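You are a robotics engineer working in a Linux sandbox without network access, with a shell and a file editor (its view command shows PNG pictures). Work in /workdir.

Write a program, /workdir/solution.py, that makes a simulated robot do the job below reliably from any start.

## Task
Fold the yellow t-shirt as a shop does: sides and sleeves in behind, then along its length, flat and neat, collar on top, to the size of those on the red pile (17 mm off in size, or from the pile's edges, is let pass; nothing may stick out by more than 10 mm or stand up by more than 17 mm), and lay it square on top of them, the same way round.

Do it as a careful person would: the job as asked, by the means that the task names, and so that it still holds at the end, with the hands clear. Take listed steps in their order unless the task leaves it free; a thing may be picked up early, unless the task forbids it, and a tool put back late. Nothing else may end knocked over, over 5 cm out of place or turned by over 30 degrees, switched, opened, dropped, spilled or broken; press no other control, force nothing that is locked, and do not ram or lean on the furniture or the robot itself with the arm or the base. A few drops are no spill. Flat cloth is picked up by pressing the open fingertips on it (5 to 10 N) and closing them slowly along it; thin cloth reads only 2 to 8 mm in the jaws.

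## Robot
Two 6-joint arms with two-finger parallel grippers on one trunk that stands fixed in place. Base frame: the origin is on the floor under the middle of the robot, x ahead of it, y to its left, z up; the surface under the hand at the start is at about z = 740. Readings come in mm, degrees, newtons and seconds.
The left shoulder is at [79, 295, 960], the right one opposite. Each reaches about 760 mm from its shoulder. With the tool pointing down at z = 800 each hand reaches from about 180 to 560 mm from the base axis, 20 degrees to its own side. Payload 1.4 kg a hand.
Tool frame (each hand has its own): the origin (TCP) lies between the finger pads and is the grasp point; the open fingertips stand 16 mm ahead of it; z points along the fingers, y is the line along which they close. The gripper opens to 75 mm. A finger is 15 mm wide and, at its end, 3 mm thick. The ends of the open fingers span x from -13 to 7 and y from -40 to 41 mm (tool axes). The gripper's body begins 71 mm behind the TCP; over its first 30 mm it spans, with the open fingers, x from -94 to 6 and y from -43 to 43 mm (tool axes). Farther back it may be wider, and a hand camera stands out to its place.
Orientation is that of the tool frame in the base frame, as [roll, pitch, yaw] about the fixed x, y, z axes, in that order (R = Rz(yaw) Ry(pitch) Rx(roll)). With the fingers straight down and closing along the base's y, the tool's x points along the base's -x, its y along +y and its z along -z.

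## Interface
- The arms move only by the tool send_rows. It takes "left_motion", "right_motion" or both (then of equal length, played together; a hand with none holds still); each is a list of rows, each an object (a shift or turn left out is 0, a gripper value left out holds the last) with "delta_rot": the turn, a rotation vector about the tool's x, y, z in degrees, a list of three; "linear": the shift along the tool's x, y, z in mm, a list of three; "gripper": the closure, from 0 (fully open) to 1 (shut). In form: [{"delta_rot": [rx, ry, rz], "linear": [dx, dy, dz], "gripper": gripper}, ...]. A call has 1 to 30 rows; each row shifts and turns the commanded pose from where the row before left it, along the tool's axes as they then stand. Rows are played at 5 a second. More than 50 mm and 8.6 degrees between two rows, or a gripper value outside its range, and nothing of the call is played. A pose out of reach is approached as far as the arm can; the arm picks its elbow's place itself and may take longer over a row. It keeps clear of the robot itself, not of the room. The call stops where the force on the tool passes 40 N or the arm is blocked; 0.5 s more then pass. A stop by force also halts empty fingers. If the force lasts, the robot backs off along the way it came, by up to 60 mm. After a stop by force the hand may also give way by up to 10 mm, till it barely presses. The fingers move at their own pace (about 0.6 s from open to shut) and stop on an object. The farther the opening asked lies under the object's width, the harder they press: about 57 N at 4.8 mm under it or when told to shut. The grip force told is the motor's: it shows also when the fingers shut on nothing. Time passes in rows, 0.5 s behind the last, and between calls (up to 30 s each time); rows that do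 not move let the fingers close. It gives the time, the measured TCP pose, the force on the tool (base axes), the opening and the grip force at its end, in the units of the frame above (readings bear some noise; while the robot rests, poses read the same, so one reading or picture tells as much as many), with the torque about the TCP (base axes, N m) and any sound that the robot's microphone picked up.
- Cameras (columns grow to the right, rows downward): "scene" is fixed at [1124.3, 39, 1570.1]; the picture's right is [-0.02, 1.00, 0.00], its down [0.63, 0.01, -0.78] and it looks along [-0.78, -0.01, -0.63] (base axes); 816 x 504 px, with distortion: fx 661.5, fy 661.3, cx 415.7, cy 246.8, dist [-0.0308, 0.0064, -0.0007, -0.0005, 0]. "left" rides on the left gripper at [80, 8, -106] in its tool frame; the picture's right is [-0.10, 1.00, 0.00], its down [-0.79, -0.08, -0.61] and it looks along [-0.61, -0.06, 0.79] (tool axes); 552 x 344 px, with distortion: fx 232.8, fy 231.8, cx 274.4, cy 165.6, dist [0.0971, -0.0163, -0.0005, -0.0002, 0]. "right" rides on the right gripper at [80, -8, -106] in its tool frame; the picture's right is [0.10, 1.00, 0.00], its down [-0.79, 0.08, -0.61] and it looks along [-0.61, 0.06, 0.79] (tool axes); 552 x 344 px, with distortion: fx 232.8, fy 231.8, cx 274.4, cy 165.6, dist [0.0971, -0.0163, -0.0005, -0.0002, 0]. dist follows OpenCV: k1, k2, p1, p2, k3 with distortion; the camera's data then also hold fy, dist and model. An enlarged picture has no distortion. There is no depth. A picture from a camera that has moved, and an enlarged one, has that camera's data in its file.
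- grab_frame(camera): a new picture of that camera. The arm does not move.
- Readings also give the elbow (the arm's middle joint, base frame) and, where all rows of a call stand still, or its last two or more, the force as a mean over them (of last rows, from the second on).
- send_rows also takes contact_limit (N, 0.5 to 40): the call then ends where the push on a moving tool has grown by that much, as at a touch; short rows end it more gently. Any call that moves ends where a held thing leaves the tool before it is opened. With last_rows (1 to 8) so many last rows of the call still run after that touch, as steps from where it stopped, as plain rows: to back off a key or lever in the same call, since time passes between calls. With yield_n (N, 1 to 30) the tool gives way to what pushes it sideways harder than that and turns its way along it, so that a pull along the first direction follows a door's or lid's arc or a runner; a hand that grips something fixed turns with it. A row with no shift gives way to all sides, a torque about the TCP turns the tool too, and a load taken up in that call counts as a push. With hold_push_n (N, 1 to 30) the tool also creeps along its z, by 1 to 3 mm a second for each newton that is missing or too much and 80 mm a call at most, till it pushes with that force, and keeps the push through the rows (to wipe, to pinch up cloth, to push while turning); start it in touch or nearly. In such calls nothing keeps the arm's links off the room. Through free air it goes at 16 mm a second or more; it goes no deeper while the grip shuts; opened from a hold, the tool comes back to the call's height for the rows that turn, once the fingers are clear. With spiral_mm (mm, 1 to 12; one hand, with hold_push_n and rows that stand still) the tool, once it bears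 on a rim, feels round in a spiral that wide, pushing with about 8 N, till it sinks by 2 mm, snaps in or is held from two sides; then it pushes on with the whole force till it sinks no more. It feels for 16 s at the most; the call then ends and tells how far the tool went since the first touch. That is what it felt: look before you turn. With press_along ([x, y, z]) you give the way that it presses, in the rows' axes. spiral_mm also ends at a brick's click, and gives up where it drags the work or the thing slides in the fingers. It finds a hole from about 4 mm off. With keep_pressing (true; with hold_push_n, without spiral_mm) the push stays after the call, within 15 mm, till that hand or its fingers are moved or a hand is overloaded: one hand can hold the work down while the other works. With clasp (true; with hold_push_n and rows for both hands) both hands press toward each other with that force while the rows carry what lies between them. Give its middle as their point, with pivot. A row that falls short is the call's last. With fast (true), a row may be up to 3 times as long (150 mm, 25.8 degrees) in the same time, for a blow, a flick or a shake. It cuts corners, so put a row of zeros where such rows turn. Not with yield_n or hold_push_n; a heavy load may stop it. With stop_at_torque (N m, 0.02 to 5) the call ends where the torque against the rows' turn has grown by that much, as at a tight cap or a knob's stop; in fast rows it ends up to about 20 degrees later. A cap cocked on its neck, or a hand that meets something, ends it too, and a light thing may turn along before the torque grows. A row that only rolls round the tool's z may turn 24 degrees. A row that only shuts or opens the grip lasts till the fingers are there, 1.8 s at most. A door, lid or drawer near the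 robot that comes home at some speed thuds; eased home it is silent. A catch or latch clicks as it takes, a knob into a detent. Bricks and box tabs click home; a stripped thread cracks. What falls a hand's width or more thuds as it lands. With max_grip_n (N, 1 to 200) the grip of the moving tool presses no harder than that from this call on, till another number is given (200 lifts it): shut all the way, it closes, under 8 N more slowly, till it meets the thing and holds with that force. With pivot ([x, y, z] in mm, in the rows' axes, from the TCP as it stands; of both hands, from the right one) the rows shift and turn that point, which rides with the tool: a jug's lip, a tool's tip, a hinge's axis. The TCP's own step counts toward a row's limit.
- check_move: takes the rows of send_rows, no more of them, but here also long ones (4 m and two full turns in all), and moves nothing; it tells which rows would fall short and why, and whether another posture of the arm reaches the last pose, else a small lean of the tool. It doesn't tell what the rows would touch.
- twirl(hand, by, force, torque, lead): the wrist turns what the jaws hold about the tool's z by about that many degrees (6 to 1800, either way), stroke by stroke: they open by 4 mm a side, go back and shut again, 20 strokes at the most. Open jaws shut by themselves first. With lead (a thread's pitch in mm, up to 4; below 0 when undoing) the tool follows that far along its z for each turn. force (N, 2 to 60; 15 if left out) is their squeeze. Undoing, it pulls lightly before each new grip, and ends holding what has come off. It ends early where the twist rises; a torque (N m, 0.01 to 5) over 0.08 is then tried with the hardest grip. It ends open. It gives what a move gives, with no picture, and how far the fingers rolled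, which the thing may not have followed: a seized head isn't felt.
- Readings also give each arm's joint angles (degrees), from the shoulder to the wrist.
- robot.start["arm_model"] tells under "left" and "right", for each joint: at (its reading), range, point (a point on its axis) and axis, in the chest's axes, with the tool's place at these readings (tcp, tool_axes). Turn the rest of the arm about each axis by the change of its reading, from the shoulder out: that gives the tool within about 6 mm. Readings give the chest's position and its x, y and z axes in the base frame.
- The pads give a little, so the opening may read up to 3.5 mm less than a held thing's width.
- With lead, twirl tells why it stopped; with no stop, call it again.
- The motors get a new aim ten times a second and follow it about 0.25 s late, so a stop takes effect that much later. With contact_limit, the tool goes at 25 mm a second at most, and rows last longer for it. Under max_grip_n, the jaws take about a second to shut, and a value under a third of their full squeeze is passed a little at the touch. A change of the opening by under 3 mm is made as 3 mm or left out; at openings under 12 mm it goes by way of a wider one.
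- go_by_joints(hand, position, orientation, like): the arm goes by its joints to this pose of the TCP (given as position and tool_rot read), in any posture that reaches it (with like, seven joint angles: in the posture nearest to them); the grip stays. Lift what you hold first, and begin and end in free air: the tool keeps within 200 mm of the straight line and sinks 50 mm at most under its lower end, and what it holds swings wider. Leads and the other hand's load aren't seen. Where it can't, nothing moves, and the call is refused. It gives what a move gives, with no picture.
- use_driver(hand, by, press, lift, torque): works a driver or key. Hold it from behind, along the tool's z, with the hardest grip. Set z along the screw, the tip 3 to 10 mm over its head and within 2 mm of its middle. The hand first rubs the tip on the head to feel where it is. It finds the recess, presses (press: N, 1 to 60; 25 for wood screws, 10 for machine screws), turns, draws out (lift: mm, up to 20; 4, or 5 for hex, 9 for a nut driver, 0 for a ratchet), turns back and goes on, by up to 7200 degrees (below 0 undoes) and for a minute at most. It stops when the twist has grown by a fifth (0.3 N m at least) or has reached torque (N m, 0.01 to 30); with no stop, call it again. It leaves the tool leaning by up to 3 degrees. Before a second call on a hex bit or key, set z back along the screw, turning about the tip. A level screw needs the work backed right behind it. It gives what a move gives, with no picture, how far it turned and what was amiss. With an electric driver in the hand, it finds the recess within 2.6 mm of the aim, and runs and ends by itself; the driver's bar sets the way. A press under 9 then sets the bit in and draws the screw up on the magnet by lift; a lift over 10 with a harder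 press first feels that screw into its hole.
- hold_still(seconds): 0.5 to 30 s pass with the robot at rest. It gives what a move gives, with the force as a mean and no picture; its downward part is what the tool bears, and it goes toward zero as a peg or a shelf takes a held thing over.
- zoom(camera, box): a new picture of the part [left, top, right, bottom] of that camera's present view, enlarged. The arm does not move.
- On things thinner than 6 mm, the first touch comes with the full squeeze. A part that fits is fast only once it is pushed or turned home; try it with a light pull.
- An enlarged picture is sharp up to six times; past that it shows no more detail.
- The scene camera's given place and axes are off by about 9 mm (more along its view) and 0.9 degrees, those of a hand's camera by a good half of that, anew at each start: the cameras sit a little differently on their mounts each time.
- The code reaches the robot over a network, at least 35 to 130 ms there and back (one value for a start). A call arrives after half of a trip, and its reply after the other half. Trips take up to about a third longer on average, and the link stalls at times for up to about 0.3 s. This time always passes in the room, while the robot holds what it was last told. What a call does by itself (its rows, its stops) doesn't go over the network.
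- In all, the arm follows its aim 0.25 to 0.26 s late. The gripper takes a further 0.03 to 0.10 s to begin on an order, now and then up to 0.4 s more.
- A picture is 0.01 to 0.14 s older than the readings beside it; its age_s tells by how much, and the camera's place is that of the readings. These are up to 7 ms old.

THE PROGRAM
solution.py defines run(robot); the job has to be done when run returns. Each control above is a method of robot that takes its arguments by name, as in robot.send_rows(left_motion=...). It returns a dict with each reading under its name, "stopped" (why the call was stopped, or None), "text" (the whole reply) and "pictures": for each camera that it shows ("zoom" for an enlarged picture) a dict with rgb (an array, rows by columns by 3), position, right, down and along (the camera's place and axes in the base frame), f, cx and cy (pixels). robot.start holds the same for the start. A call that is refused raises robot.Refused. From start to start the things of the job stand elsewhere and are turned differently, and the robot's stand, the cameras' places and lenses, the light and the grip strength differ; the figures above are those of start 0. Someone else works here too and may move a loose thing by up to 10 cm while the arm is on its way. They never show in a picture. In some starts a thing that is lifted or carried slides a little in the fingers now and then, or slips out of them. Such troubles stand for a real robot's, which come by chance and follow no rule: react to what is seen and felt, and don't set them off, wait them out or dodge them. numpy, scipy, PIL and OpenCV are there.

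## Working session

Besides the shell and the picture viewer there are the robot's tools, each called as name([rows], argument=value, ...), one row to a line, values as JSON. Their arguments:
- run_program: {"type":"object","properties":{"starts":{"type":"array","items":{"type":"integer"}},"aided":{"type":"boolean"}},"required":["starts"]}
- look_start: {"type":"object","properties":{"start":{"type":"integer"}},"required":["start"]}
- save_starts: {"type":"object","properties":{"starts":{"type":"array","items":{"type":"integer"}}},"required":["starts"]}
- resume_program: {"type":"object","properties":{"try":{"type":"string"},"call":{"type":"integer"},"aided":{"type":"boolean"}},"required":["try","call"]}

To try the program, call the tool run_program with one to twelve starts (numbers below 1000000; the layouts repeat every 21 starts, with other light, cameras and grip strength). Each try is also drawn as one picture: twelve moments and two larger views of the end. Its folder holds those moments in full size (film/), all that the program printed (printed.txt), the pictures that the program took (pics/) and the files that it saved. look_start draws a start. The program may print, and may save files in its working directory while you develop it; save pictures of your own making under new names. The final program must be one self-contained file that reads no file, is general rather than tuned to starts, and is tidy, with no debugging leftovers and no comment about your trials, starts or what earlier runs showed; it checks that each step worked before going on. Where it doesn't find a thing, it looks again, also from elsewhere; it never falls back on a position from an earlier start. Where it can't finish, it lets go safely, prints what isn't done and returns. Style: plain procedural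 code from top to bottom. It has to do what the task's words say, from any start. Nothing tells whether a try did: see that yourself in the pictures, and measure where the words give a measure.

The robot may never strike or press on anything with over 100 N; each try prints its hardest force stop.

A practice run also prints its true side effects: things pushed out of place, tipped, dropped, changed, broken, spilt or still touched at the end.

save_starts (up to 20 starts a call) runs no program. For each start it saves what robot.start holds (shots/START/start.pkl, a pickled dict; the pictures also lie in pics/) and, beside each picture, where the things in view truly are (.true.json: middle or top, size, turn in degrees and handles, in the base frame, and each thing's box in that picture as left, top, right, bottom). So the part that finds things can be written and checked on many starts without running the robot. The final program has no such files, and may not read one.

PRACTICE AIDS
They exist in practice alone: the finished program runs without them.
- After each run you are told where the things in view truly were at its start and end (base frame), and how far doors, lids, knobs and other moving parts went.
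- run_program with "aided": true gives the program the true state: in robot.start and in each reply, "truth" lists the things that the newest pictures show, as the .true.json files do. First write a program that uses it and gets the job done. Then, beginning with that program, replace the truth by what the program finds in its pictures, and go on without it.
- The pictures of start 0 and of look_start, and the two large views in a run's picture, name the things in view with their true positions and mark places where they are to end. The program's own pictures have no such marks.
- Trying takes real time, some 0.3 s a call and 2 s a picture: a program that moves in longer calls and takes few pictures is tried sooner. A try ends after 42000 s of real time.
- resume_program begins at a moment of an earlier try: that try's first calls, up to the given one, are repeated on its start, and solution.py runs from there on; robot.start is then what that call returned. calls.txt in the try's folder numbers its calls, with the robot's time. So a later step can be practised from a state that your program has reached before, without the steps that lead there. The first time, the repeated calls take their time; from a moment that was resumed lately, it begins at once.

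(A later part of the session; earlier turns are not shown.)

```bash
cd /workdir/runs; grep -h -A1 "^VERDICT" 030_*/printed.txt 031_*/printed.txt | grep -v "^--" | cut -c1-200; ls 031_start57; python3 - <<'E'
import json,glob
f=sorted(glob.glob('/workdir/shots/*/pics/*scene.true.json'))[0]
print(open(f).read()[:2500])
E
```

```text
VERDICT size [0.6 9.1] corners [-4.1  2.1 -4.7 -0.  -2.8 -9.1 -2.2 -6.9] out 4.8 red 0
   true corners [-107.9  -91.8   78.9  -82.3   89.6   99.2 -109.2   89.2] neck [97.3 -7.6] top 38.0
VERDICT size [10.1  7.5] corners [ 2.6 -1.1 -7.4 -0.8 -7.7 -8.3  2.3 -8.6] out 9.3 red 0
DONE
VERDICT size [-10.7   2.5] corners [  1.9  -9.4  12.9   2.5   2.4   0.2  -8.6 -11.7] out 13.1 red 0
   true corners [-106.9  -81.6   59.5 -100.4   91.6   90.5  -88.6   99.4] neck [72.2 58.3] top 44.0
VERDICT size [ 4.  23.6] corners [  2.2  11.9  -1.7  19.8  -9.1  -3.6  -5.2 -11.5] out 14.4 red 0
   true corners [-113.   -77.    83.   -97.    75.4  108.   -99.3  102. ] neck [91.4 23.6] top 34.0
VERDICT size [5.6 3.6] corners [ -1.1   1.   -6.5  -7.3   0.3 -10.8   5.8  -2.6] out 5.6 red 0
   true corners [-108.6 -103.5   85.8  -82.6   93.8   89.2 -108.9   80.8] neck [98.8 -7.2] top 33.0
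VERDICT size [17.9  7.4] corners [ 8.1  8.1 -9.9  4.4 -7.  -2.9 11.   0.8] out 14.3 red 0
SPOILT it is not of the pile's size cloth sticks out
VERDICT size [1.9 8.3] corners [  7.2  -4.4   5.4   4.5  -2.3  -3.6  -0.5 -12.6] out 7.8 red 0
DONE
VERDICT size [ 1.8 23.7] corners [ -3.2  12.7  -5.   10.7  -3.1 -12.9  -1.3 -11. ] out 11.5 red 0
   true corners [-110.8  -97.1   81.6  -98.7   93.1   79.9 -100.7   92.1] neck [102.4  -2.8] top 43.0
VERDICT size [ 4.2 20.2] corners [-3.5 16.2 -7.6 10.3 -2.1 -9.9  1.9 -3.9] out 3.8 red 0
   true corners [-115.2  -86.1   69.4 -100.4   74.4  111.5 -107.7  100.3] neck [99.1 22.1] top 34.0
VERDICT size [19.9 15.7] corners [  1.4  12.6 -18.4   7.  -13.5  -8.6   6.3  -3. ] out 8.3 red 0
   true corners [-128.2  -69.    79.   -66.5   95.5  108.2 -105.3  116.5] neck [108.9  36.3] top 33.0
VERDICT size [-5.5  6.2] corners [-6.1  5.1 -0.6  0.6  3.7 -5.5 -1.9 -1. ] out 5.7 red 0
DONE
VERDICT size [-2.  11.9] corners [ -8.6   6.5  -6.5  -0.5  -0.4 -12.2  -2.5  -5.3] out 5.1 red 0
   true corners [  77.1  -88.7   90.6   84.1 -113.2   95.3 -120.3  -86.9] neck [91.1 -3.5] top 39.0
VERDICT size [6.6 1.2] corners [ -2.7  -1.1  -9.2   3.3 -12.9   2.2  -6.4  -2.2] out 4.5 red 0
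   true corners [-126.2  -82.3   69.4  -84.3  101.    88.8 -109.1   95.4] neck [90.1 -1.7] top 34.0
VERDICT size [-2.7 16.4] corners [  0.1   2.1   2.8   3.4   1.6 -13.   -1.  -14.2] out 4.3 red 0
SPOILT it is not of the pile's size
VERDICT size [-2.2 14.1] corners [ -0.9   3.1   1.2   4.1   0.3 -10.   -1.8 -11. ] out 6.6 red 0
   true corners [  79.1  -87.3  105.9   89.8  -99.4   94.6 -115.2  -81.1] neck [92.2 -4.8] top 44.0
VERDICT size [ 5.8 29.8] corners [  0.6   4.6  -5.2   5.9  -6.4 -23.9  -0.6 -25.2] out 14.9 red 0
   true corners [  57.5 -125.2   81.2   96.9  -95.2   94.1 -124.9  -90.6] neck [ 88.7 -46.7] top 36.0
VERDICT size [-1.9 20.8] corners [ -0.8   7.8   1.2  12.6  -3.2  -8.2  -5.1 -13. ] out 8.9 red 0
SPOILT it is not of the pile's size
VERDICT size [ 9.  19.5] corners [  4.3   6.7  -4.7   7.1  -5.  -12.4   4.  -12.8] out 11.3 red 0
   true corners [ -98.2 -110.    80.8  -78.6   62.9   93.6  -96.   108.2] neck [113.7 -10.6] top 38.0
VERDICT size [16.8 23.5] corners [-28.   35.8 -39.1 -16.5   7.  -35.   18.1  17.4] out 18.3 red 0
SPOILT it is not of the pile's size it is not square on the pile cloth sticks out cloth stands up
VERDICT size [-0.8 12. ] corners [-3.7  4.6 -2.9  2.3 -0.8 -9.7 -1.6 -7.4] out 4.1 red 0
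DONE
calls.txt
film
film.png
log.pkl
pics
printed.txt
solution.py
{"time_s": 0.0, "things": [{"name": "yellow t-shirt", "centre": [426.0, 78.0, 773.0], "corners": [[492.0, -9.0, 748.0], [539.0, 125.0, 742.0], [317.0, 147.0, 746.0], [324.0, 51.0, 741.0]], "top_z": 857.0, "own_corners": [[365.0, 58.0, 741.0], [403.0, 64.0, 741.0], [486.0, 2.0, 741.0], [349.0, 131.0, 741.0]], "lies_open": 0.22, "neck": [521.0, 102.0, 741.0], "box": [382, 308, 509, 431]}, {"name": "folded red t-shirt", "centre": [627.0, -184.0, 771.0], "size": [189.0, 229.0, 21.0], "yaw": -46.0, "tilt": 0, "foot_top_z": [761.0, 782.0], "box": [169, 391, 355, 508]}, {"name": "folded red t-shirt", "centre": [625.0, -184.0, 750.0], "size": [189.0, 229.0, 21.0], "yaw": -48.0, "tilt": 0, "foot_top_z": [738.0, 762.0], "box": [279, 397, 355, 508]}]}
```

```bash
cd /workdir/dev; cat show8.py; ./py show8.py 030 all=1; cp ../view/a.png ../view/b.png; ./py show8.py 031 all=1
```

```text
"""show8.py run [starts] [all=1] : the pack after length fold, tow and at each verdict, from above, in the pile's frame"""
from dbg import *
import glob,os
from multiprocessing import Pool
opt=dict(a.split('=') for a in sys.argv[2:] if '=' in a); S=[a for a in sys.argv[2:] if '=' not in a]; N=int(opt.get('cols',8)); res=float(opt.get('res',1.3))
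runs=[f'{sys.argv[1]}_start{s}' for s in S] or sorted((os.path.basename(p) for p in glob.glob(f'/workdir/runs/{sys.argv[1]}_*')),key=lambda r:int(r.split('start')[1]))
def pic(l):
    name,bot,views,k=l; on=k['height']>40; o=k['outline']; c=bot.pile.pose[:2] if on else (o.max(0)+o.min(0))/2
    im=top_view(bot,[v for v in views if v.camera!='scene'],c,380,res,z=(bot.pile.top if on else bot.table_z)+18).copy()
    if on: cv2.polylines(im,[top_px(to_table(bot.pile.pose,corners_of(bot.pile.size)),c,380,res)],True,(255,0,0),1,cv2.LINE_AA)
    for p in k.get('marks',[]): cv2.drawMarker(im,tuple(top_px(np.array(p),c,380,res).tolist()),(0,0,0),cv2.MARKER_CROSS,7)
    n=im.shape[0]; M=cv2.getRotationMatrix2D((n/2,n/2),-float(bot.pile.pose[2]),1); im=cv2.warpAffine(im,M,(n,n)); m=int(40/res)
    return im[m:-m,m:-m]
def one(r):
    L=looks(r); out=[]
    for i,l in enumerate(L):
        on=l[3]['height']>40; last=on and (i+1==len(L) or L[i+1][3]['height']<40); first=on and L[i-1][3]['height']<40
        if (last if 'all' not in opt else on or l[0]=='length') : out.append((pic(l),f"{r.split('start')[1]} #{l[3]['n']} {l[0][:6]}"))
    return out
with Pool(2) as p: R=sum(p.map(one,runs),[])
sheet([a for a,_ in R],'/workdir/view/a.png',N,labels=[b for _,b in R])
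```

View /workdir/view/a.png

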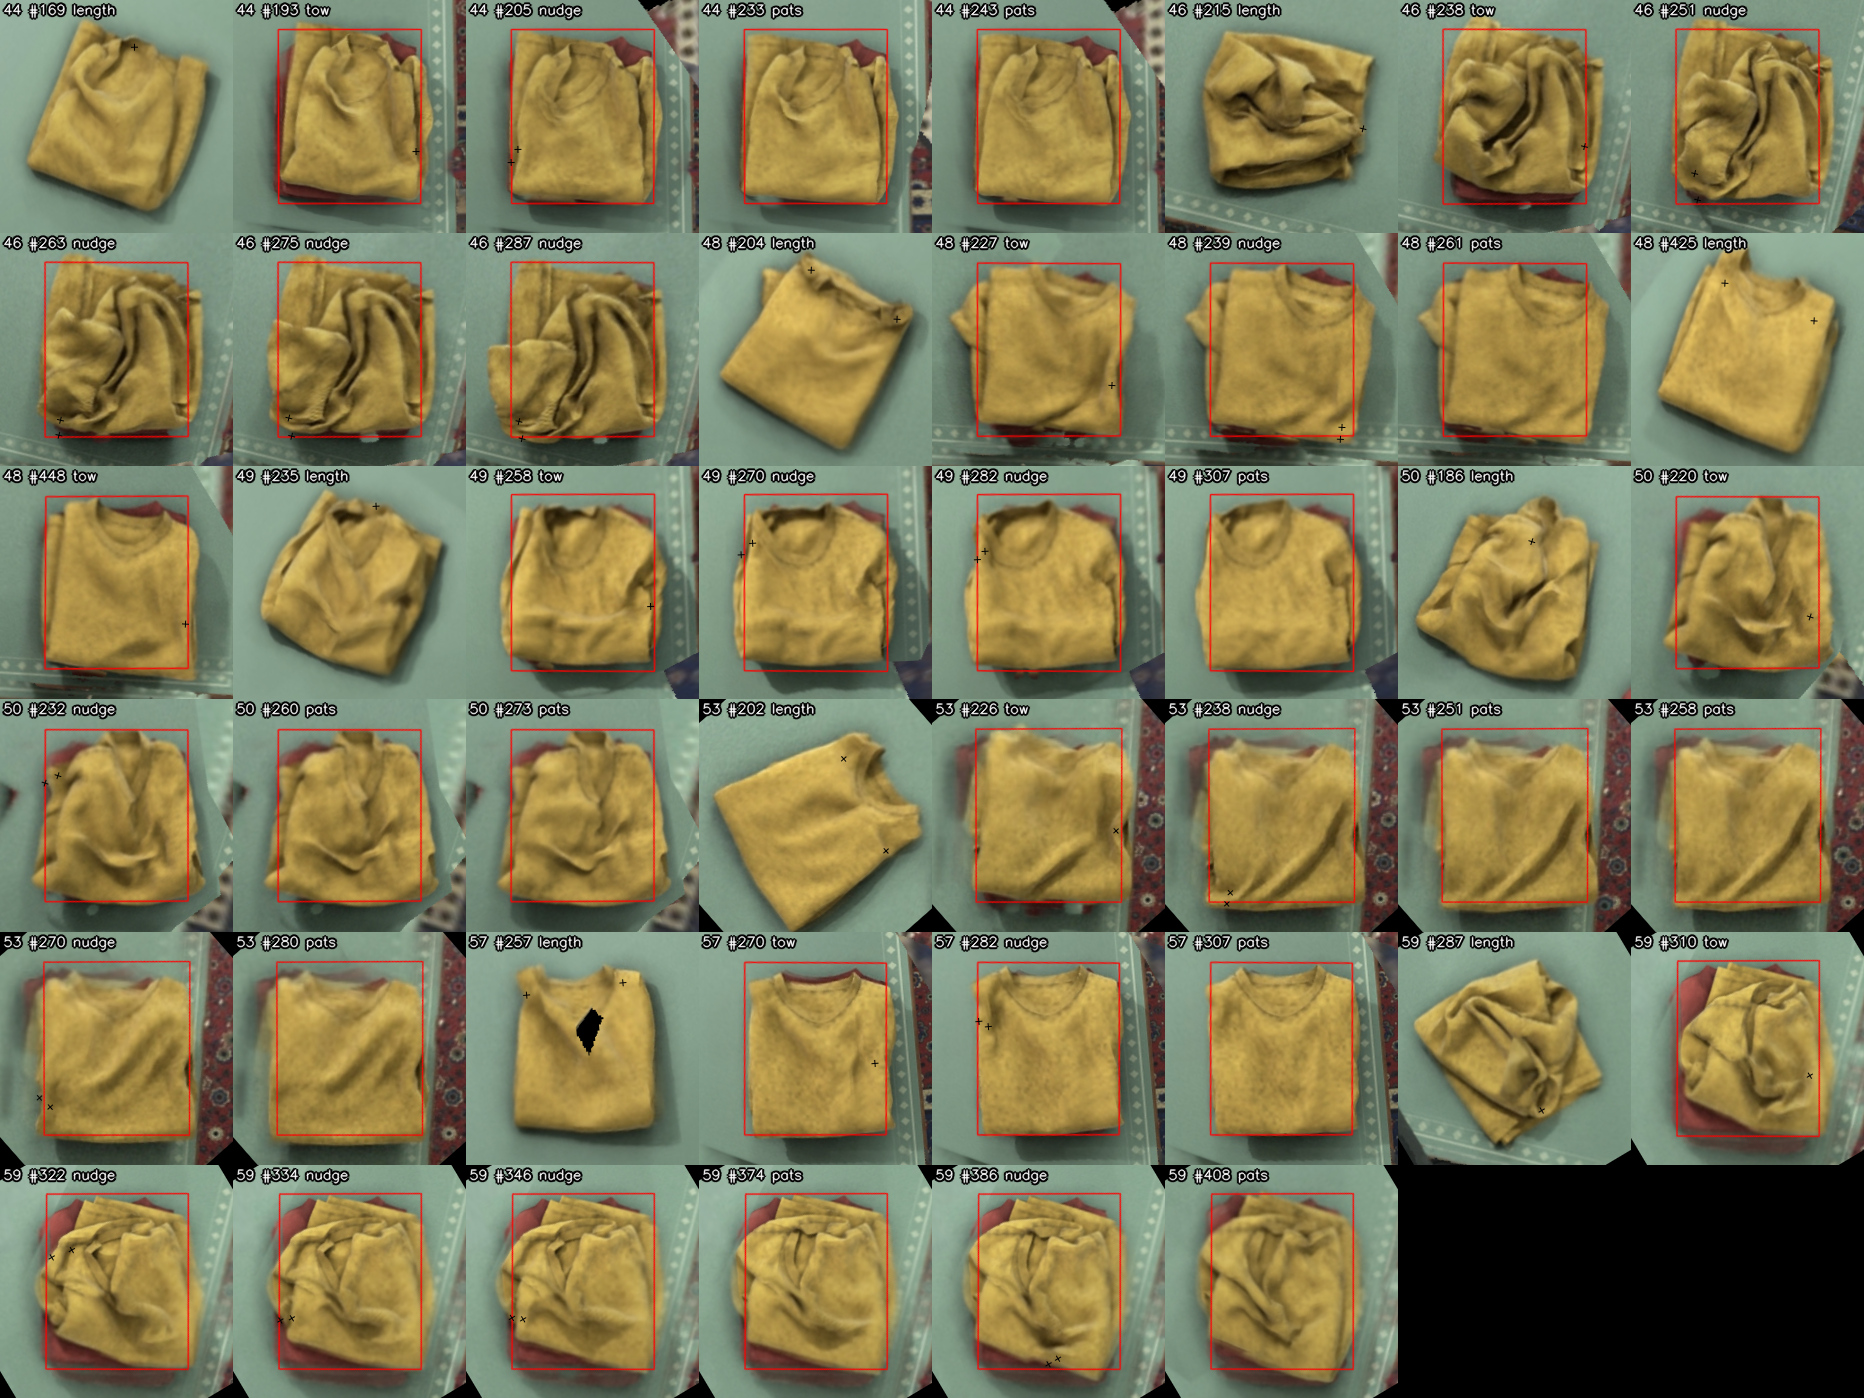

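View /workdir/view/b.png

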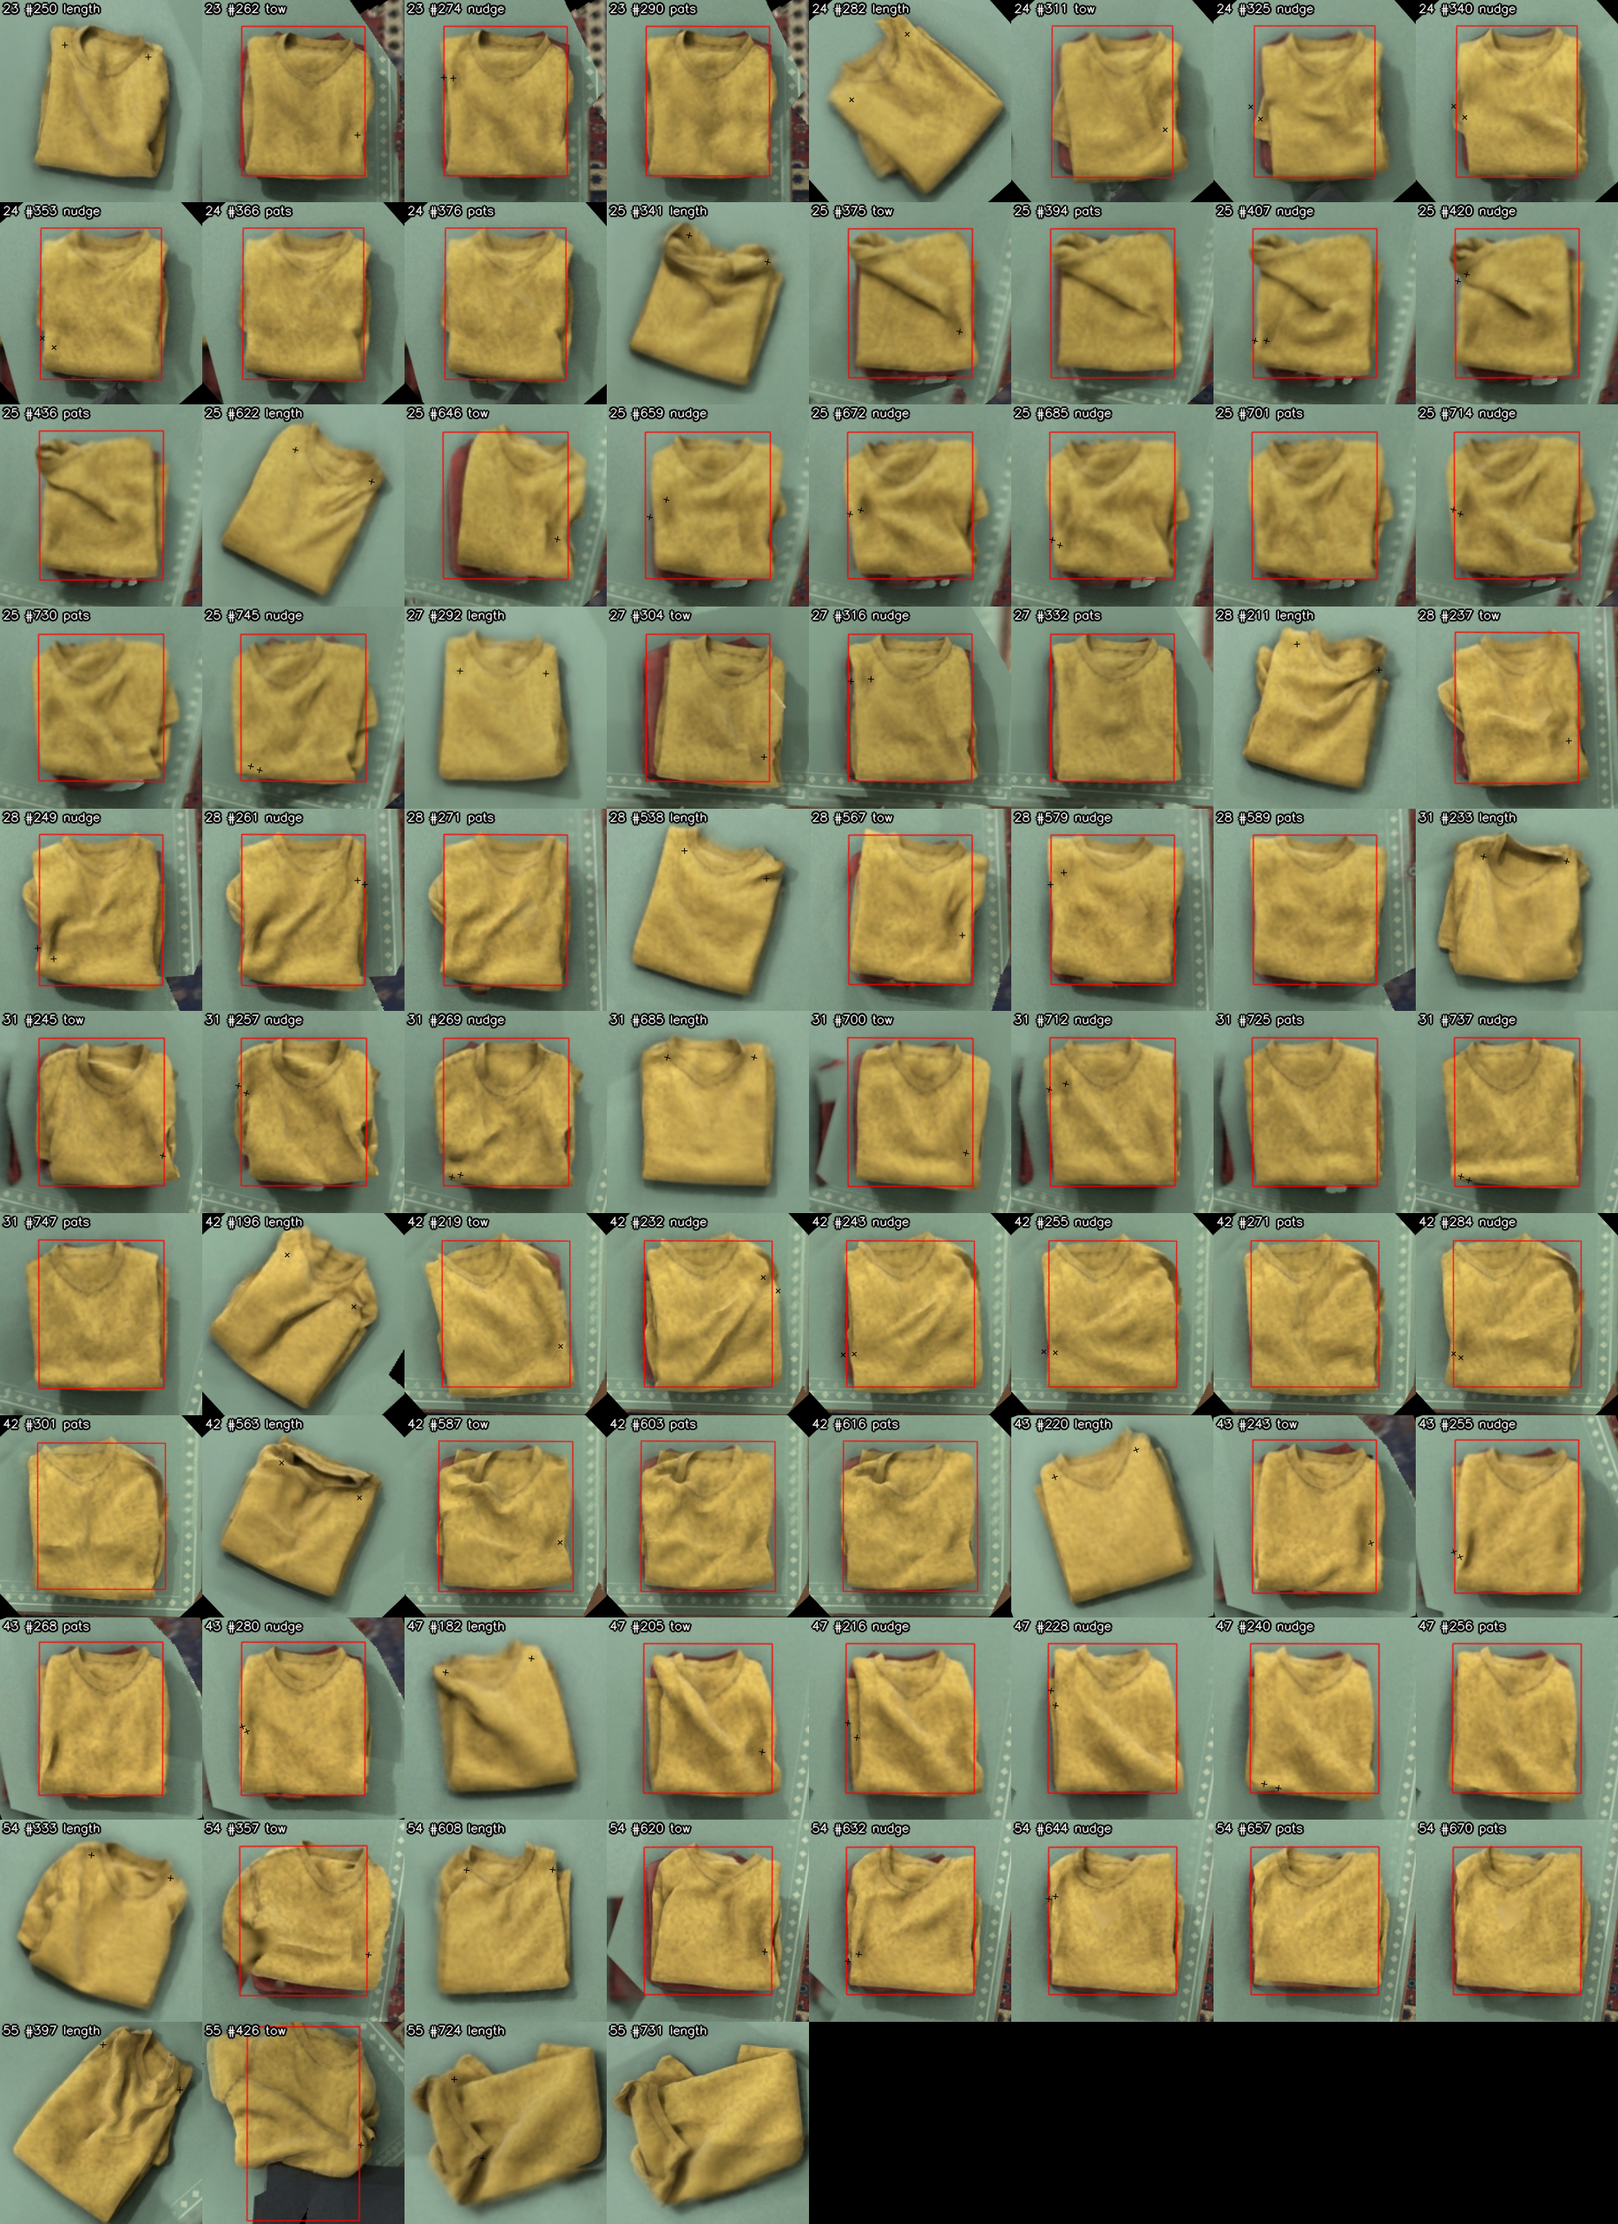

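```bash
cd /workdir/dev; cat > t_towoff.py <<'E'
import glob,re
for d in sorted(glob.glob('/workdir/runs/03[01]_start*')):
    L=open(d+'/printed.txt').read().split('\n'); tow=None
    for i,l in enumerate(L):
        if l.startswith('MOVE tow'): tow=l; got=[x for x in L[i+1:i+6] if x.startswith(('   got','   trimmed'))]
        if l.startswith('FOLDED') and not tow: before=l
        if l.startswith('ON PILE') and tow: print(d[-7:],l[8:],'|',before[7:60],'|',tow[5:90]); tow=None
E
python3 t_towoff.py; cat t_map.py; cat mock.py
```

```text
start23 [-8.7 -5.9] turn -2.6 size [223.3 189.1] off 13.0 | [583.  -22.9  -6. ] [225.  185.4] out 3.7 in -20.0 (' | tow strain 1.4 cost 0.0  right [528.  -98.  741.5]->[ 372.8 -337.6  796.3] jaws [84. 
start24 [-5.7 -9.9] turn 5.5 size [229.3 185.5] off 21.3 | [ 552.  -407.5  -39.4] [231.9 182.5] out 21.1 in -16. | tow strain 0.6 cost 0.0  right [ 472.  -444.   741.7]->[ 182.  -525.   796.5] jaws [5
start25 [ 2.7 -8. ] turn 0.1 size [210.3 182.7] off 8.2 | [539.9 -17.4 375.7] [211.1 181.1] out 6.8 in -17.6 (' | tow strain 0.5 cost 0.0  right [ 522.  -104.   741.5]->[ 413.1 -377.4  796.3] jaws [1
start25 [  7.9 -22.3] turn -9.0 size [221.2 185.6] off 40.7 | [536.9 -17.8 371.3] [227.2 178.6] out 2.4 in -14.9 (' | tow strain 0.5 cost 0.0  right [ 506.  -102.   741.5]->[ 406.5 -382.4  796.3] jaws [1
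start27 [ -5.7 -21.3] turn -6.2 size [223.  188.4] off 33.8 | [646.1   4.7   4.2] [229.1 180.7] out 6.9 in -18.5 (' | tow strain 1.6 cost 0.0  right [582.  -84.  742.3]->[ 333.1 -348.7  795.9] jaws [94.2
start28 [-2.6 -3.5] turn 8.7 size [237.3 192.3] off 22.6 | [669.5 -92.1 355.6] [229.3 181.8] out 5.8 in -22.8 (' | tow strain 0.8 cost 0.0  right [ 618.  -166.   743.2]->[ 400.7 -433.8  796. ] jaws [8
start28 [ 3.5 -8.7] turn -7.4 size [223.  189.3] off 23.8 | [608.1 -99.  355.7] [230.2 181.5] out 1.7 in -18.6 (' | tow strain 0.7 cost 0.0  right [ 568.  -174.   741.2]->[ 412.2 -434.4  796. ] jaws [8
start31 [-3.5 -8.5] turn 1.7 size [218.4 210.3] off 11.8 | [565.2   8.2   9.3] [219.2 203.2] out 6.4 in -16.9 (' | tow strain 1.8 cost 0.0  right [520.  -92.  741.6]->[ 355.7 -412.3  796.3] jaws [99.3
start31 [ -3.5 -15.4] turn -5.1 size [219.  197.8] off 25.6 | [575.1  12.4  13.3] [223.8 194.9] out 1.6 in -16.8 (' | tow strain 1.3 cost 0.0  right [538.  -82.  742.7]->[ 357.6 -403.9  796.3] jaws [103.
start42 [-2.5  4.3] turn 9.7 size [245.6 201.3] off 26.5 | [553.  105.9  44.2] [245.9 190.1] out 7.0 in -27.7 (' | tow strain 0.7 cost 0.0  right [578.   16.  743.6]->[ 654.1 -278.5  795.6] jaws [134.
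start42 [-1.9 -1.3] turn 0.4 size [219. 205.] off 2.7 | [539.3 103.   43.1] [206.6 190.6] out 3.9 in -17.3 (' | tow strain 0.8 cost 0.0  right [576.   26.  743.6]->[ 661.4 -272.6  795.6] jaws [133.
start43 [-4.5 -5.9] turn 1.1 size [223.2 200.4] off 8.0 | [ 703.7 -181.   -18.9] [230.4 195.9] out 3.7 in -18.3 | tow strain 0.5 cost 0.0  right [ 642.  -250.   742.8]->[ 419.5 -440.5  796.4] jaws [7
start47 [-7.4 -7.1] turn 6.0 size [227.3 197. ] off 19.5 | [ 634.3 -211.5   10.4] [228.5 187.5] out 5.0 in -21.4 | tow strain 0.5 cost 0.0  right [ 604.  -300.   743.5]->[ 485.2 -595.6  796.2] jaws [1
start54 [  6.2 -12.6] turn -0.6 size [219.9 197.4] off 13.8 | [ 587.6 -112.4  367.9] [230.5 215.8] out 9.8 in -33.5 | tow strain 1.4 cost 0.0  right [ 572.  -162.   741.3]->[ 427.5 -492.7  796.1] jaws [ 
start44 [ 9.3 -9.3] turn -2.9 size [221.9 196.3] off 15.0 | [582.6   4.9  -3.8] [220.3 194.3] out 2.8 in -15.8 (' | tow strain 0.8 cost 0.0  right [538.  -78.  741.1]->[ 375.7 -345.1  795.9] jaws [86.2
start46 [17.9 -8.9] turn -7.2 size [228.1 212.2] off 32.0 | [507.9 -18.5   9. ] [214.6 200.1] out 8.4 in -22.9 (' | tow strain 0.9 cost 0.0  right [ 494.  -112.   741.3]->[ 420.6 -392.9  796.1] jaws [ 
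start48 [6.6 2.1] turn 1.9 size [223.3 203. ] off 10.0 | [549.5   3.3   1.9] [211.1 191.6] out 12.3 in -21.9 ( | tow strain 0.4 cost 0.0  right [516.  -80.  741.3]->[ 358.9 -343.   796.1] jaws [91.9
start49 [ 0.9 -4. ] turn -6.0 size [224.2 206.1] off 16.3 | [ 548.3 -100.2   -6.1] [217.5 194.6] out 5.2 in -18.0 | tow strain 1.2 cost 0.0  right [ 518.  -186.   741.4]->[ 416.4 -444.2  796.2] jaws [8
start50 [  3.  -10.7] turn -3.9 size [228.5 203.7] off 18.7 | [593.1  23.7  14.6] [239.  190.7] out 18.4 in -46.1 ( | tow strain 2.4 cost 0.0  right [558.  -74.  743.3]->[ 484.1 -349.9  796. ] jaws [ 99.
start53 [  2.9 -11.2] turn -1.9 size [227.3 218.8] off 15.1 | [544.5  92.1  41.4] [234.2 197.6] out 8.6 in -22.8 (' | tow strain 3.8 cost 0.0  right [590.   16.  744.2]->[ 769.  -176.4  796.2] jaws [131.
start57 [-8.6 -6.2] turn -1.3 size [219.  189.4] off 10.9 | [624.    7.   -6.4] [220.  180.3] out 2.5 in -18.2 (' | tow strain 2.0 cost 0.0  right [602.  -68.  743.4]->[ 518.9 -350.9  796.1] jaws [83.6
start59 [  2.3 -17.9] turn -5.0 size [212.7 190.7] off 27.6 | [479.4 317.6  48.8] [207.8 186.6] out 9.9 in -15.4 (' | tow strain 3.7 cost 0.0  left [526.  248.  741.6]->[695.   18.6 796.4] jaws [138.8 15
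from t_feas import *
ims=[];lab=[]
for s in map(int,sys.argv[1:]):
    bot=fake(s); g=top_grid(np.array([430.,0]),1500,3)[100:400]; im=np.full(g.shape[:2]+(3,),255,'u1')
    im[table_room(bot,g)>0]=200
    L,R=[pinching_room(bot,h,g)>0 for h in HANDS]; im[L]=(150,200,255); im[R]=(255,220,150); im[L&R]=(120,220,120)
    im[off_pile(bot,g)<0]=(220,40,40); im[off_platform(g)<0]=90
    P=lambda p:top_px(p,np.array([430.,0]),1500,3)-[0,100]
    cv2.line(im,tuple(P(bot.pile.pose[:2]).tolist()),tuple(P(to_table(bot.pile.pose,[110,0])).tolist()),(0,0,0),2)
    cv2.circle(im,tuple(P(np.array(lay[s]['yellow'][:2])).tolist()),30,(200,180,0),2)
    ims.append(im); lab.append(f'{s} {bot.pile.pose}')
sheet(ims,'/workdir/view/a.png',3,labels=lab)
"""Kinematic mock: the cloth does what is meant."""
import sys,io,contextlib,os; os.environ['OPENBLAS_NUM_THREADS']='1'
import lib
from lib import *
from t_feas import fake,blob,lay as LAY
S=pickle.load(open('/workdir/dev/setA.pkl','rb'))
diag=shape_of(np.unpackbits(S[45]['patch']).reshape(MAP_SHAPE)>0).outline
a,b=diag[diag[:,1].argmax()],diag[diag[:,1].argmin()]
DIAG=from_table(np.r_[(a+b)/2,bearing(a-b)+90],diag)   # cuff at +y
class Robot:
    Refused=RuntimeError; truth=[]; n=0
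    def __init__(s):
        s.pose={h:tip_pose(AS_TOLD[h],PARKED) for h in HANDS}; s.pose={h:(t+T@TIP_TO_TCP,T) for h,(t,T) in s.pose.items()}; s.w=dict.fromkeys(HANDS,75.); s.gap=1e3; s.low=1e3; s.rows=0; s.calls=0
    def note(s,*a,**k): pass
    def reply(s):
        d=dict(stopped=None,text='',time_s=s.rows*0.2+s.calls*0.6)
        for h,(p,T) in s.pose.items(): d[h+'_position']=p; d[h+'_tool_rot']=Rotation.from_matrix(T).as_euler('xyz',degrees=True); d[h+'_gripper_width']=s.w[h]
        return d
    def send_rows(s,fast=False,**k):
        s.calls+=1
        for i in range(len(next(iter(k.values())))):
            for key,rows in k.items():
                h=key[:-7]; p,T=s.pose[h]; r=rows[i]; s.pose[h]=p+T@r['linear'],T@twist(r['delta_rot'])
                assert length(np.array(r['linear']))<=(150 if fast else 50) and length(np.array(r['delta_rot']))<=(25.8 if fast else 8.6)
                if 'gripper' in r: s.w[h]=max(3,75*(1-r['gripper']))
            B=[arm_balls(AS_TOLD[h],read_joints(s.reply(),h)) for h in HANDS]; g=room_between(*B); l=min(room_around(x,740) for x in B); s.rows+=1
            who='<'.join(f.name for f in traceback.extract_stack()[-4:-2][::-1])+f'[{i}]'
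            if l<-12 and 'let_go' in who: print('LOW',l,i,[(read_joints(s.reply(),h),tip_pose(AS_TOLD[h],read_joints(s.reply(),h))[0]) for h in HANDS])
            if g<s.gap: s.gap,s.gw=g,who
            if l<s.low and 'pinch' not in who: s.low,s.lw=l,who+('P' if min(room_around(x,0) for x in B)<=l else 'T')
        return s.reply()
def one(start,face):
    bot=fake(start); bot.robot=R=Robot(); bot.reply=R.reply(); bot.aim={h:PARKED.copy() for h in HANDS}; bot.aim_lost=set(); lib.DEV.peeks=False
    lib.onto_line=lambda bot,marks,*a:{h:np.zeros(3) for h in marks}
    W=SimpleNamespace(poly=np.array(LAY[start]['yellow'][:2])+110*heading(np.arange(0,360,40.)),face=face,pose=None,log=[],pat=0,tug=TUG,fold=set())
    LO={h:lookouts(h) for h in HANDS}; rng=np.random.default_rng(start)
    def find_shirt(bot,near=None,height=3):
        travel(bot,{h:LO[h][rng.integers(2000)] for h in HANDS},75); return blob(W.poly)
    lib.find_shirt=find_shirt; lib.survey=lambda b:0; lib.find_pile=lambda b:0; lib.shows_front=lambda b,s,p,l,f=0:W.face; lib.whole_thickness=lambda b,seen,c,l:seen; lib.heights_of=lambda b,p,q:np.array([[*to_table(q,[100,20]),45.]]*30 if not W.pat else np.zeros((0,3))); lib.faults_of=lambda *a:[]; lib.dev_heights=lambda *a:0
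    def log(kind,move):
        if len(W.log)>30: raise GiveUp('long')
        W.log.append(f"{kind}{'' if W.pose is None else '@%.0f'%wrap(W.pose[2])}:{move.strain:.0f}"+(f'!gap{R.gap:.0f}:{R.gw}' if R.gap<19 else '')+(f'!low{R.low:.0f}:{R.lw}' if R.low<-3 else '')); R.gap=R.low=1e3
    def carry(bot,move):
        W.cur=None; CARRY(bot,move); tips=[tip_pose(bot.arms[h],p[[0,-3]])[0][:,:2] for h,p in move.paths.items()]; k=move.kind
        if k=='line': W.poly=to_table(move.lay,[[15,0],[-200,70],[-480,0],[-200,-70]]); W.pose=None
        if k in('ends','shoulders'): side=np.sign(from_table(move.lay,tips[0][1])[1])
        if k=='ends': W.poly=to_table(move.lay,DIAG*[1,side])
        if k=='shoulders': W.pose=moved(move.lay,50+rng.normal()*5,rng.normal()*5,rng.normal()*2); W.own=SHIRT_CORNERS.copy(); W.face=W.face==(side>0)
        if k=='shoulders' and W.tug and not W.face: W.own[:,0]-=30*(W.own[:,0]>-80); W.tug-=1
        if k=='tug': W.own=SHIRT_CORNERS.copy()
        if k=='side':
            g=from_table(W.pose,tips[0][0]); sd=np.sign(g[1]); parts=[0,1] if len(tips)==2 else [int(g[0]<-300)]; W.fold|={(sd,p) for p in parts}; k+='%+d'%sd+('' if len(parts)==2 else 'sh'[parts[0]])
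            def half(sd):
                f=[(sd,p) in W.fold for p in (0,1)]; H=HALF_SHIRT
                return np.vstack([H[:3],[[-18,90]]]+([[[-173,90]]] if f[0] else [H[3:8]])+([[[-430,90]]] if f[1] else [H[8:9]])+[H[9:]])*[1,sd]
            W.own=np.vstack([half(1),half(-1)[::-1]])
        if k=='hem': 
            side=np.sign(from_table(move.lay,tips[0][1])[1]); W.pose=moved(move.lay,-417,rng.normal()*5,180+rng.normal()*2); W.own=SHIRT_CORNERS.copy(); W.face=W.face!=(move.side>0)
        if len(tips)==1 and k in('length','tug'): log('1:',move)
        if k=='length': W.pose=pack_after(bot,moved(W.pose,-215)); W.own=corners_of(bot.pile.size)
        if k=='tow': k+='(%.0f,%.0f,%.0f)'%(*from_table(bot.pile.pose,W.pose[:2]),wrap(W.pose[2]-bot.pile.pose[2])); W.pose=moved(bot.pile.pose,*rng.normal(size=3)*[9,9,4])
        if k=='nudge': W.pose=bot.pile.pose
        if W.pose is not None: W.poly=to_table(W.pose,W.own)
        log(k,move); return True
    def sl(bot,move):
        SLIDE(bot,move)
        if W.cur is None or getattr(move,'draw',0): return log('DRAW',move)
        W.pose=np.r_[move.goal[:2]+(W.pose[:2]-W.cur[:2])@turn(2,move.goal[2]-W.cur[2])[:2,:2].T,move.goal[2]+W.pose[2]-W.cur[2]]; W.poly=to_table(W.pose,W.own); log('SLIDE',move)
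    def mw(bot,shirt,pose,*a): W.cur=pose; return MW(bot,shirt,pose,*a)
    lib.carry_out=carry; lib.slide=sl; lib.plan_way=mw
    def pat_(bot,*a):
        PAT(bot,*a); W.pat+=1; log('pat',SimpleNamespace(strain=0))
    lib.pat=pat_
    def spoilt(bot,r):
        if r: raise GiveUp('spoilt '+str(r))
    lib.dev_spoilt=spoilt; t=time.process_time()
    try: lib.do_job(bot)
    except GiveUp as e: W.log.append('FAIL '+str(e))
    except Exception: W.log.append('ERR '+traceback.format_exc())
    return f"{start} {'up' if face else 'dn'} {time.process_time()-t:.0f}s T{R.reply()['time_s']:.0f} "+' '.join(W.log)
CARRY,SLIDE,MW,PAT=lib.carry_out,lib.slide,lib.plan_way,lib.pat; TUG=int(os.environ.get('TUG',0))
def quiet(a):
    with contextlib.redirect_stdout(io.StringIO()) as f: r=one(*a)
    open(f'/tmp/mock_{a[0]}_{a[1]}.txt','w').write(f.getvalue()); return r
if __name__=='__main__':
    from multiprocessing import Pool
    jobs=[(int(a.rstrip('ud')),f) for a in sys.argv[1:] for f in {'u':[True],'d':[False]}.get(a[-1],[True,False])]
    with Pool(2) as p:
        for r in p.imap(quiet,jobs): print(r,flush=True)
```

```bash
cd /workdir/dev; sed -i 's/,3,labels=lab/,4,labels=lab/' t_map.py; ./py t_map.py $(seq 0 20)
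```

```text
(no output)
```

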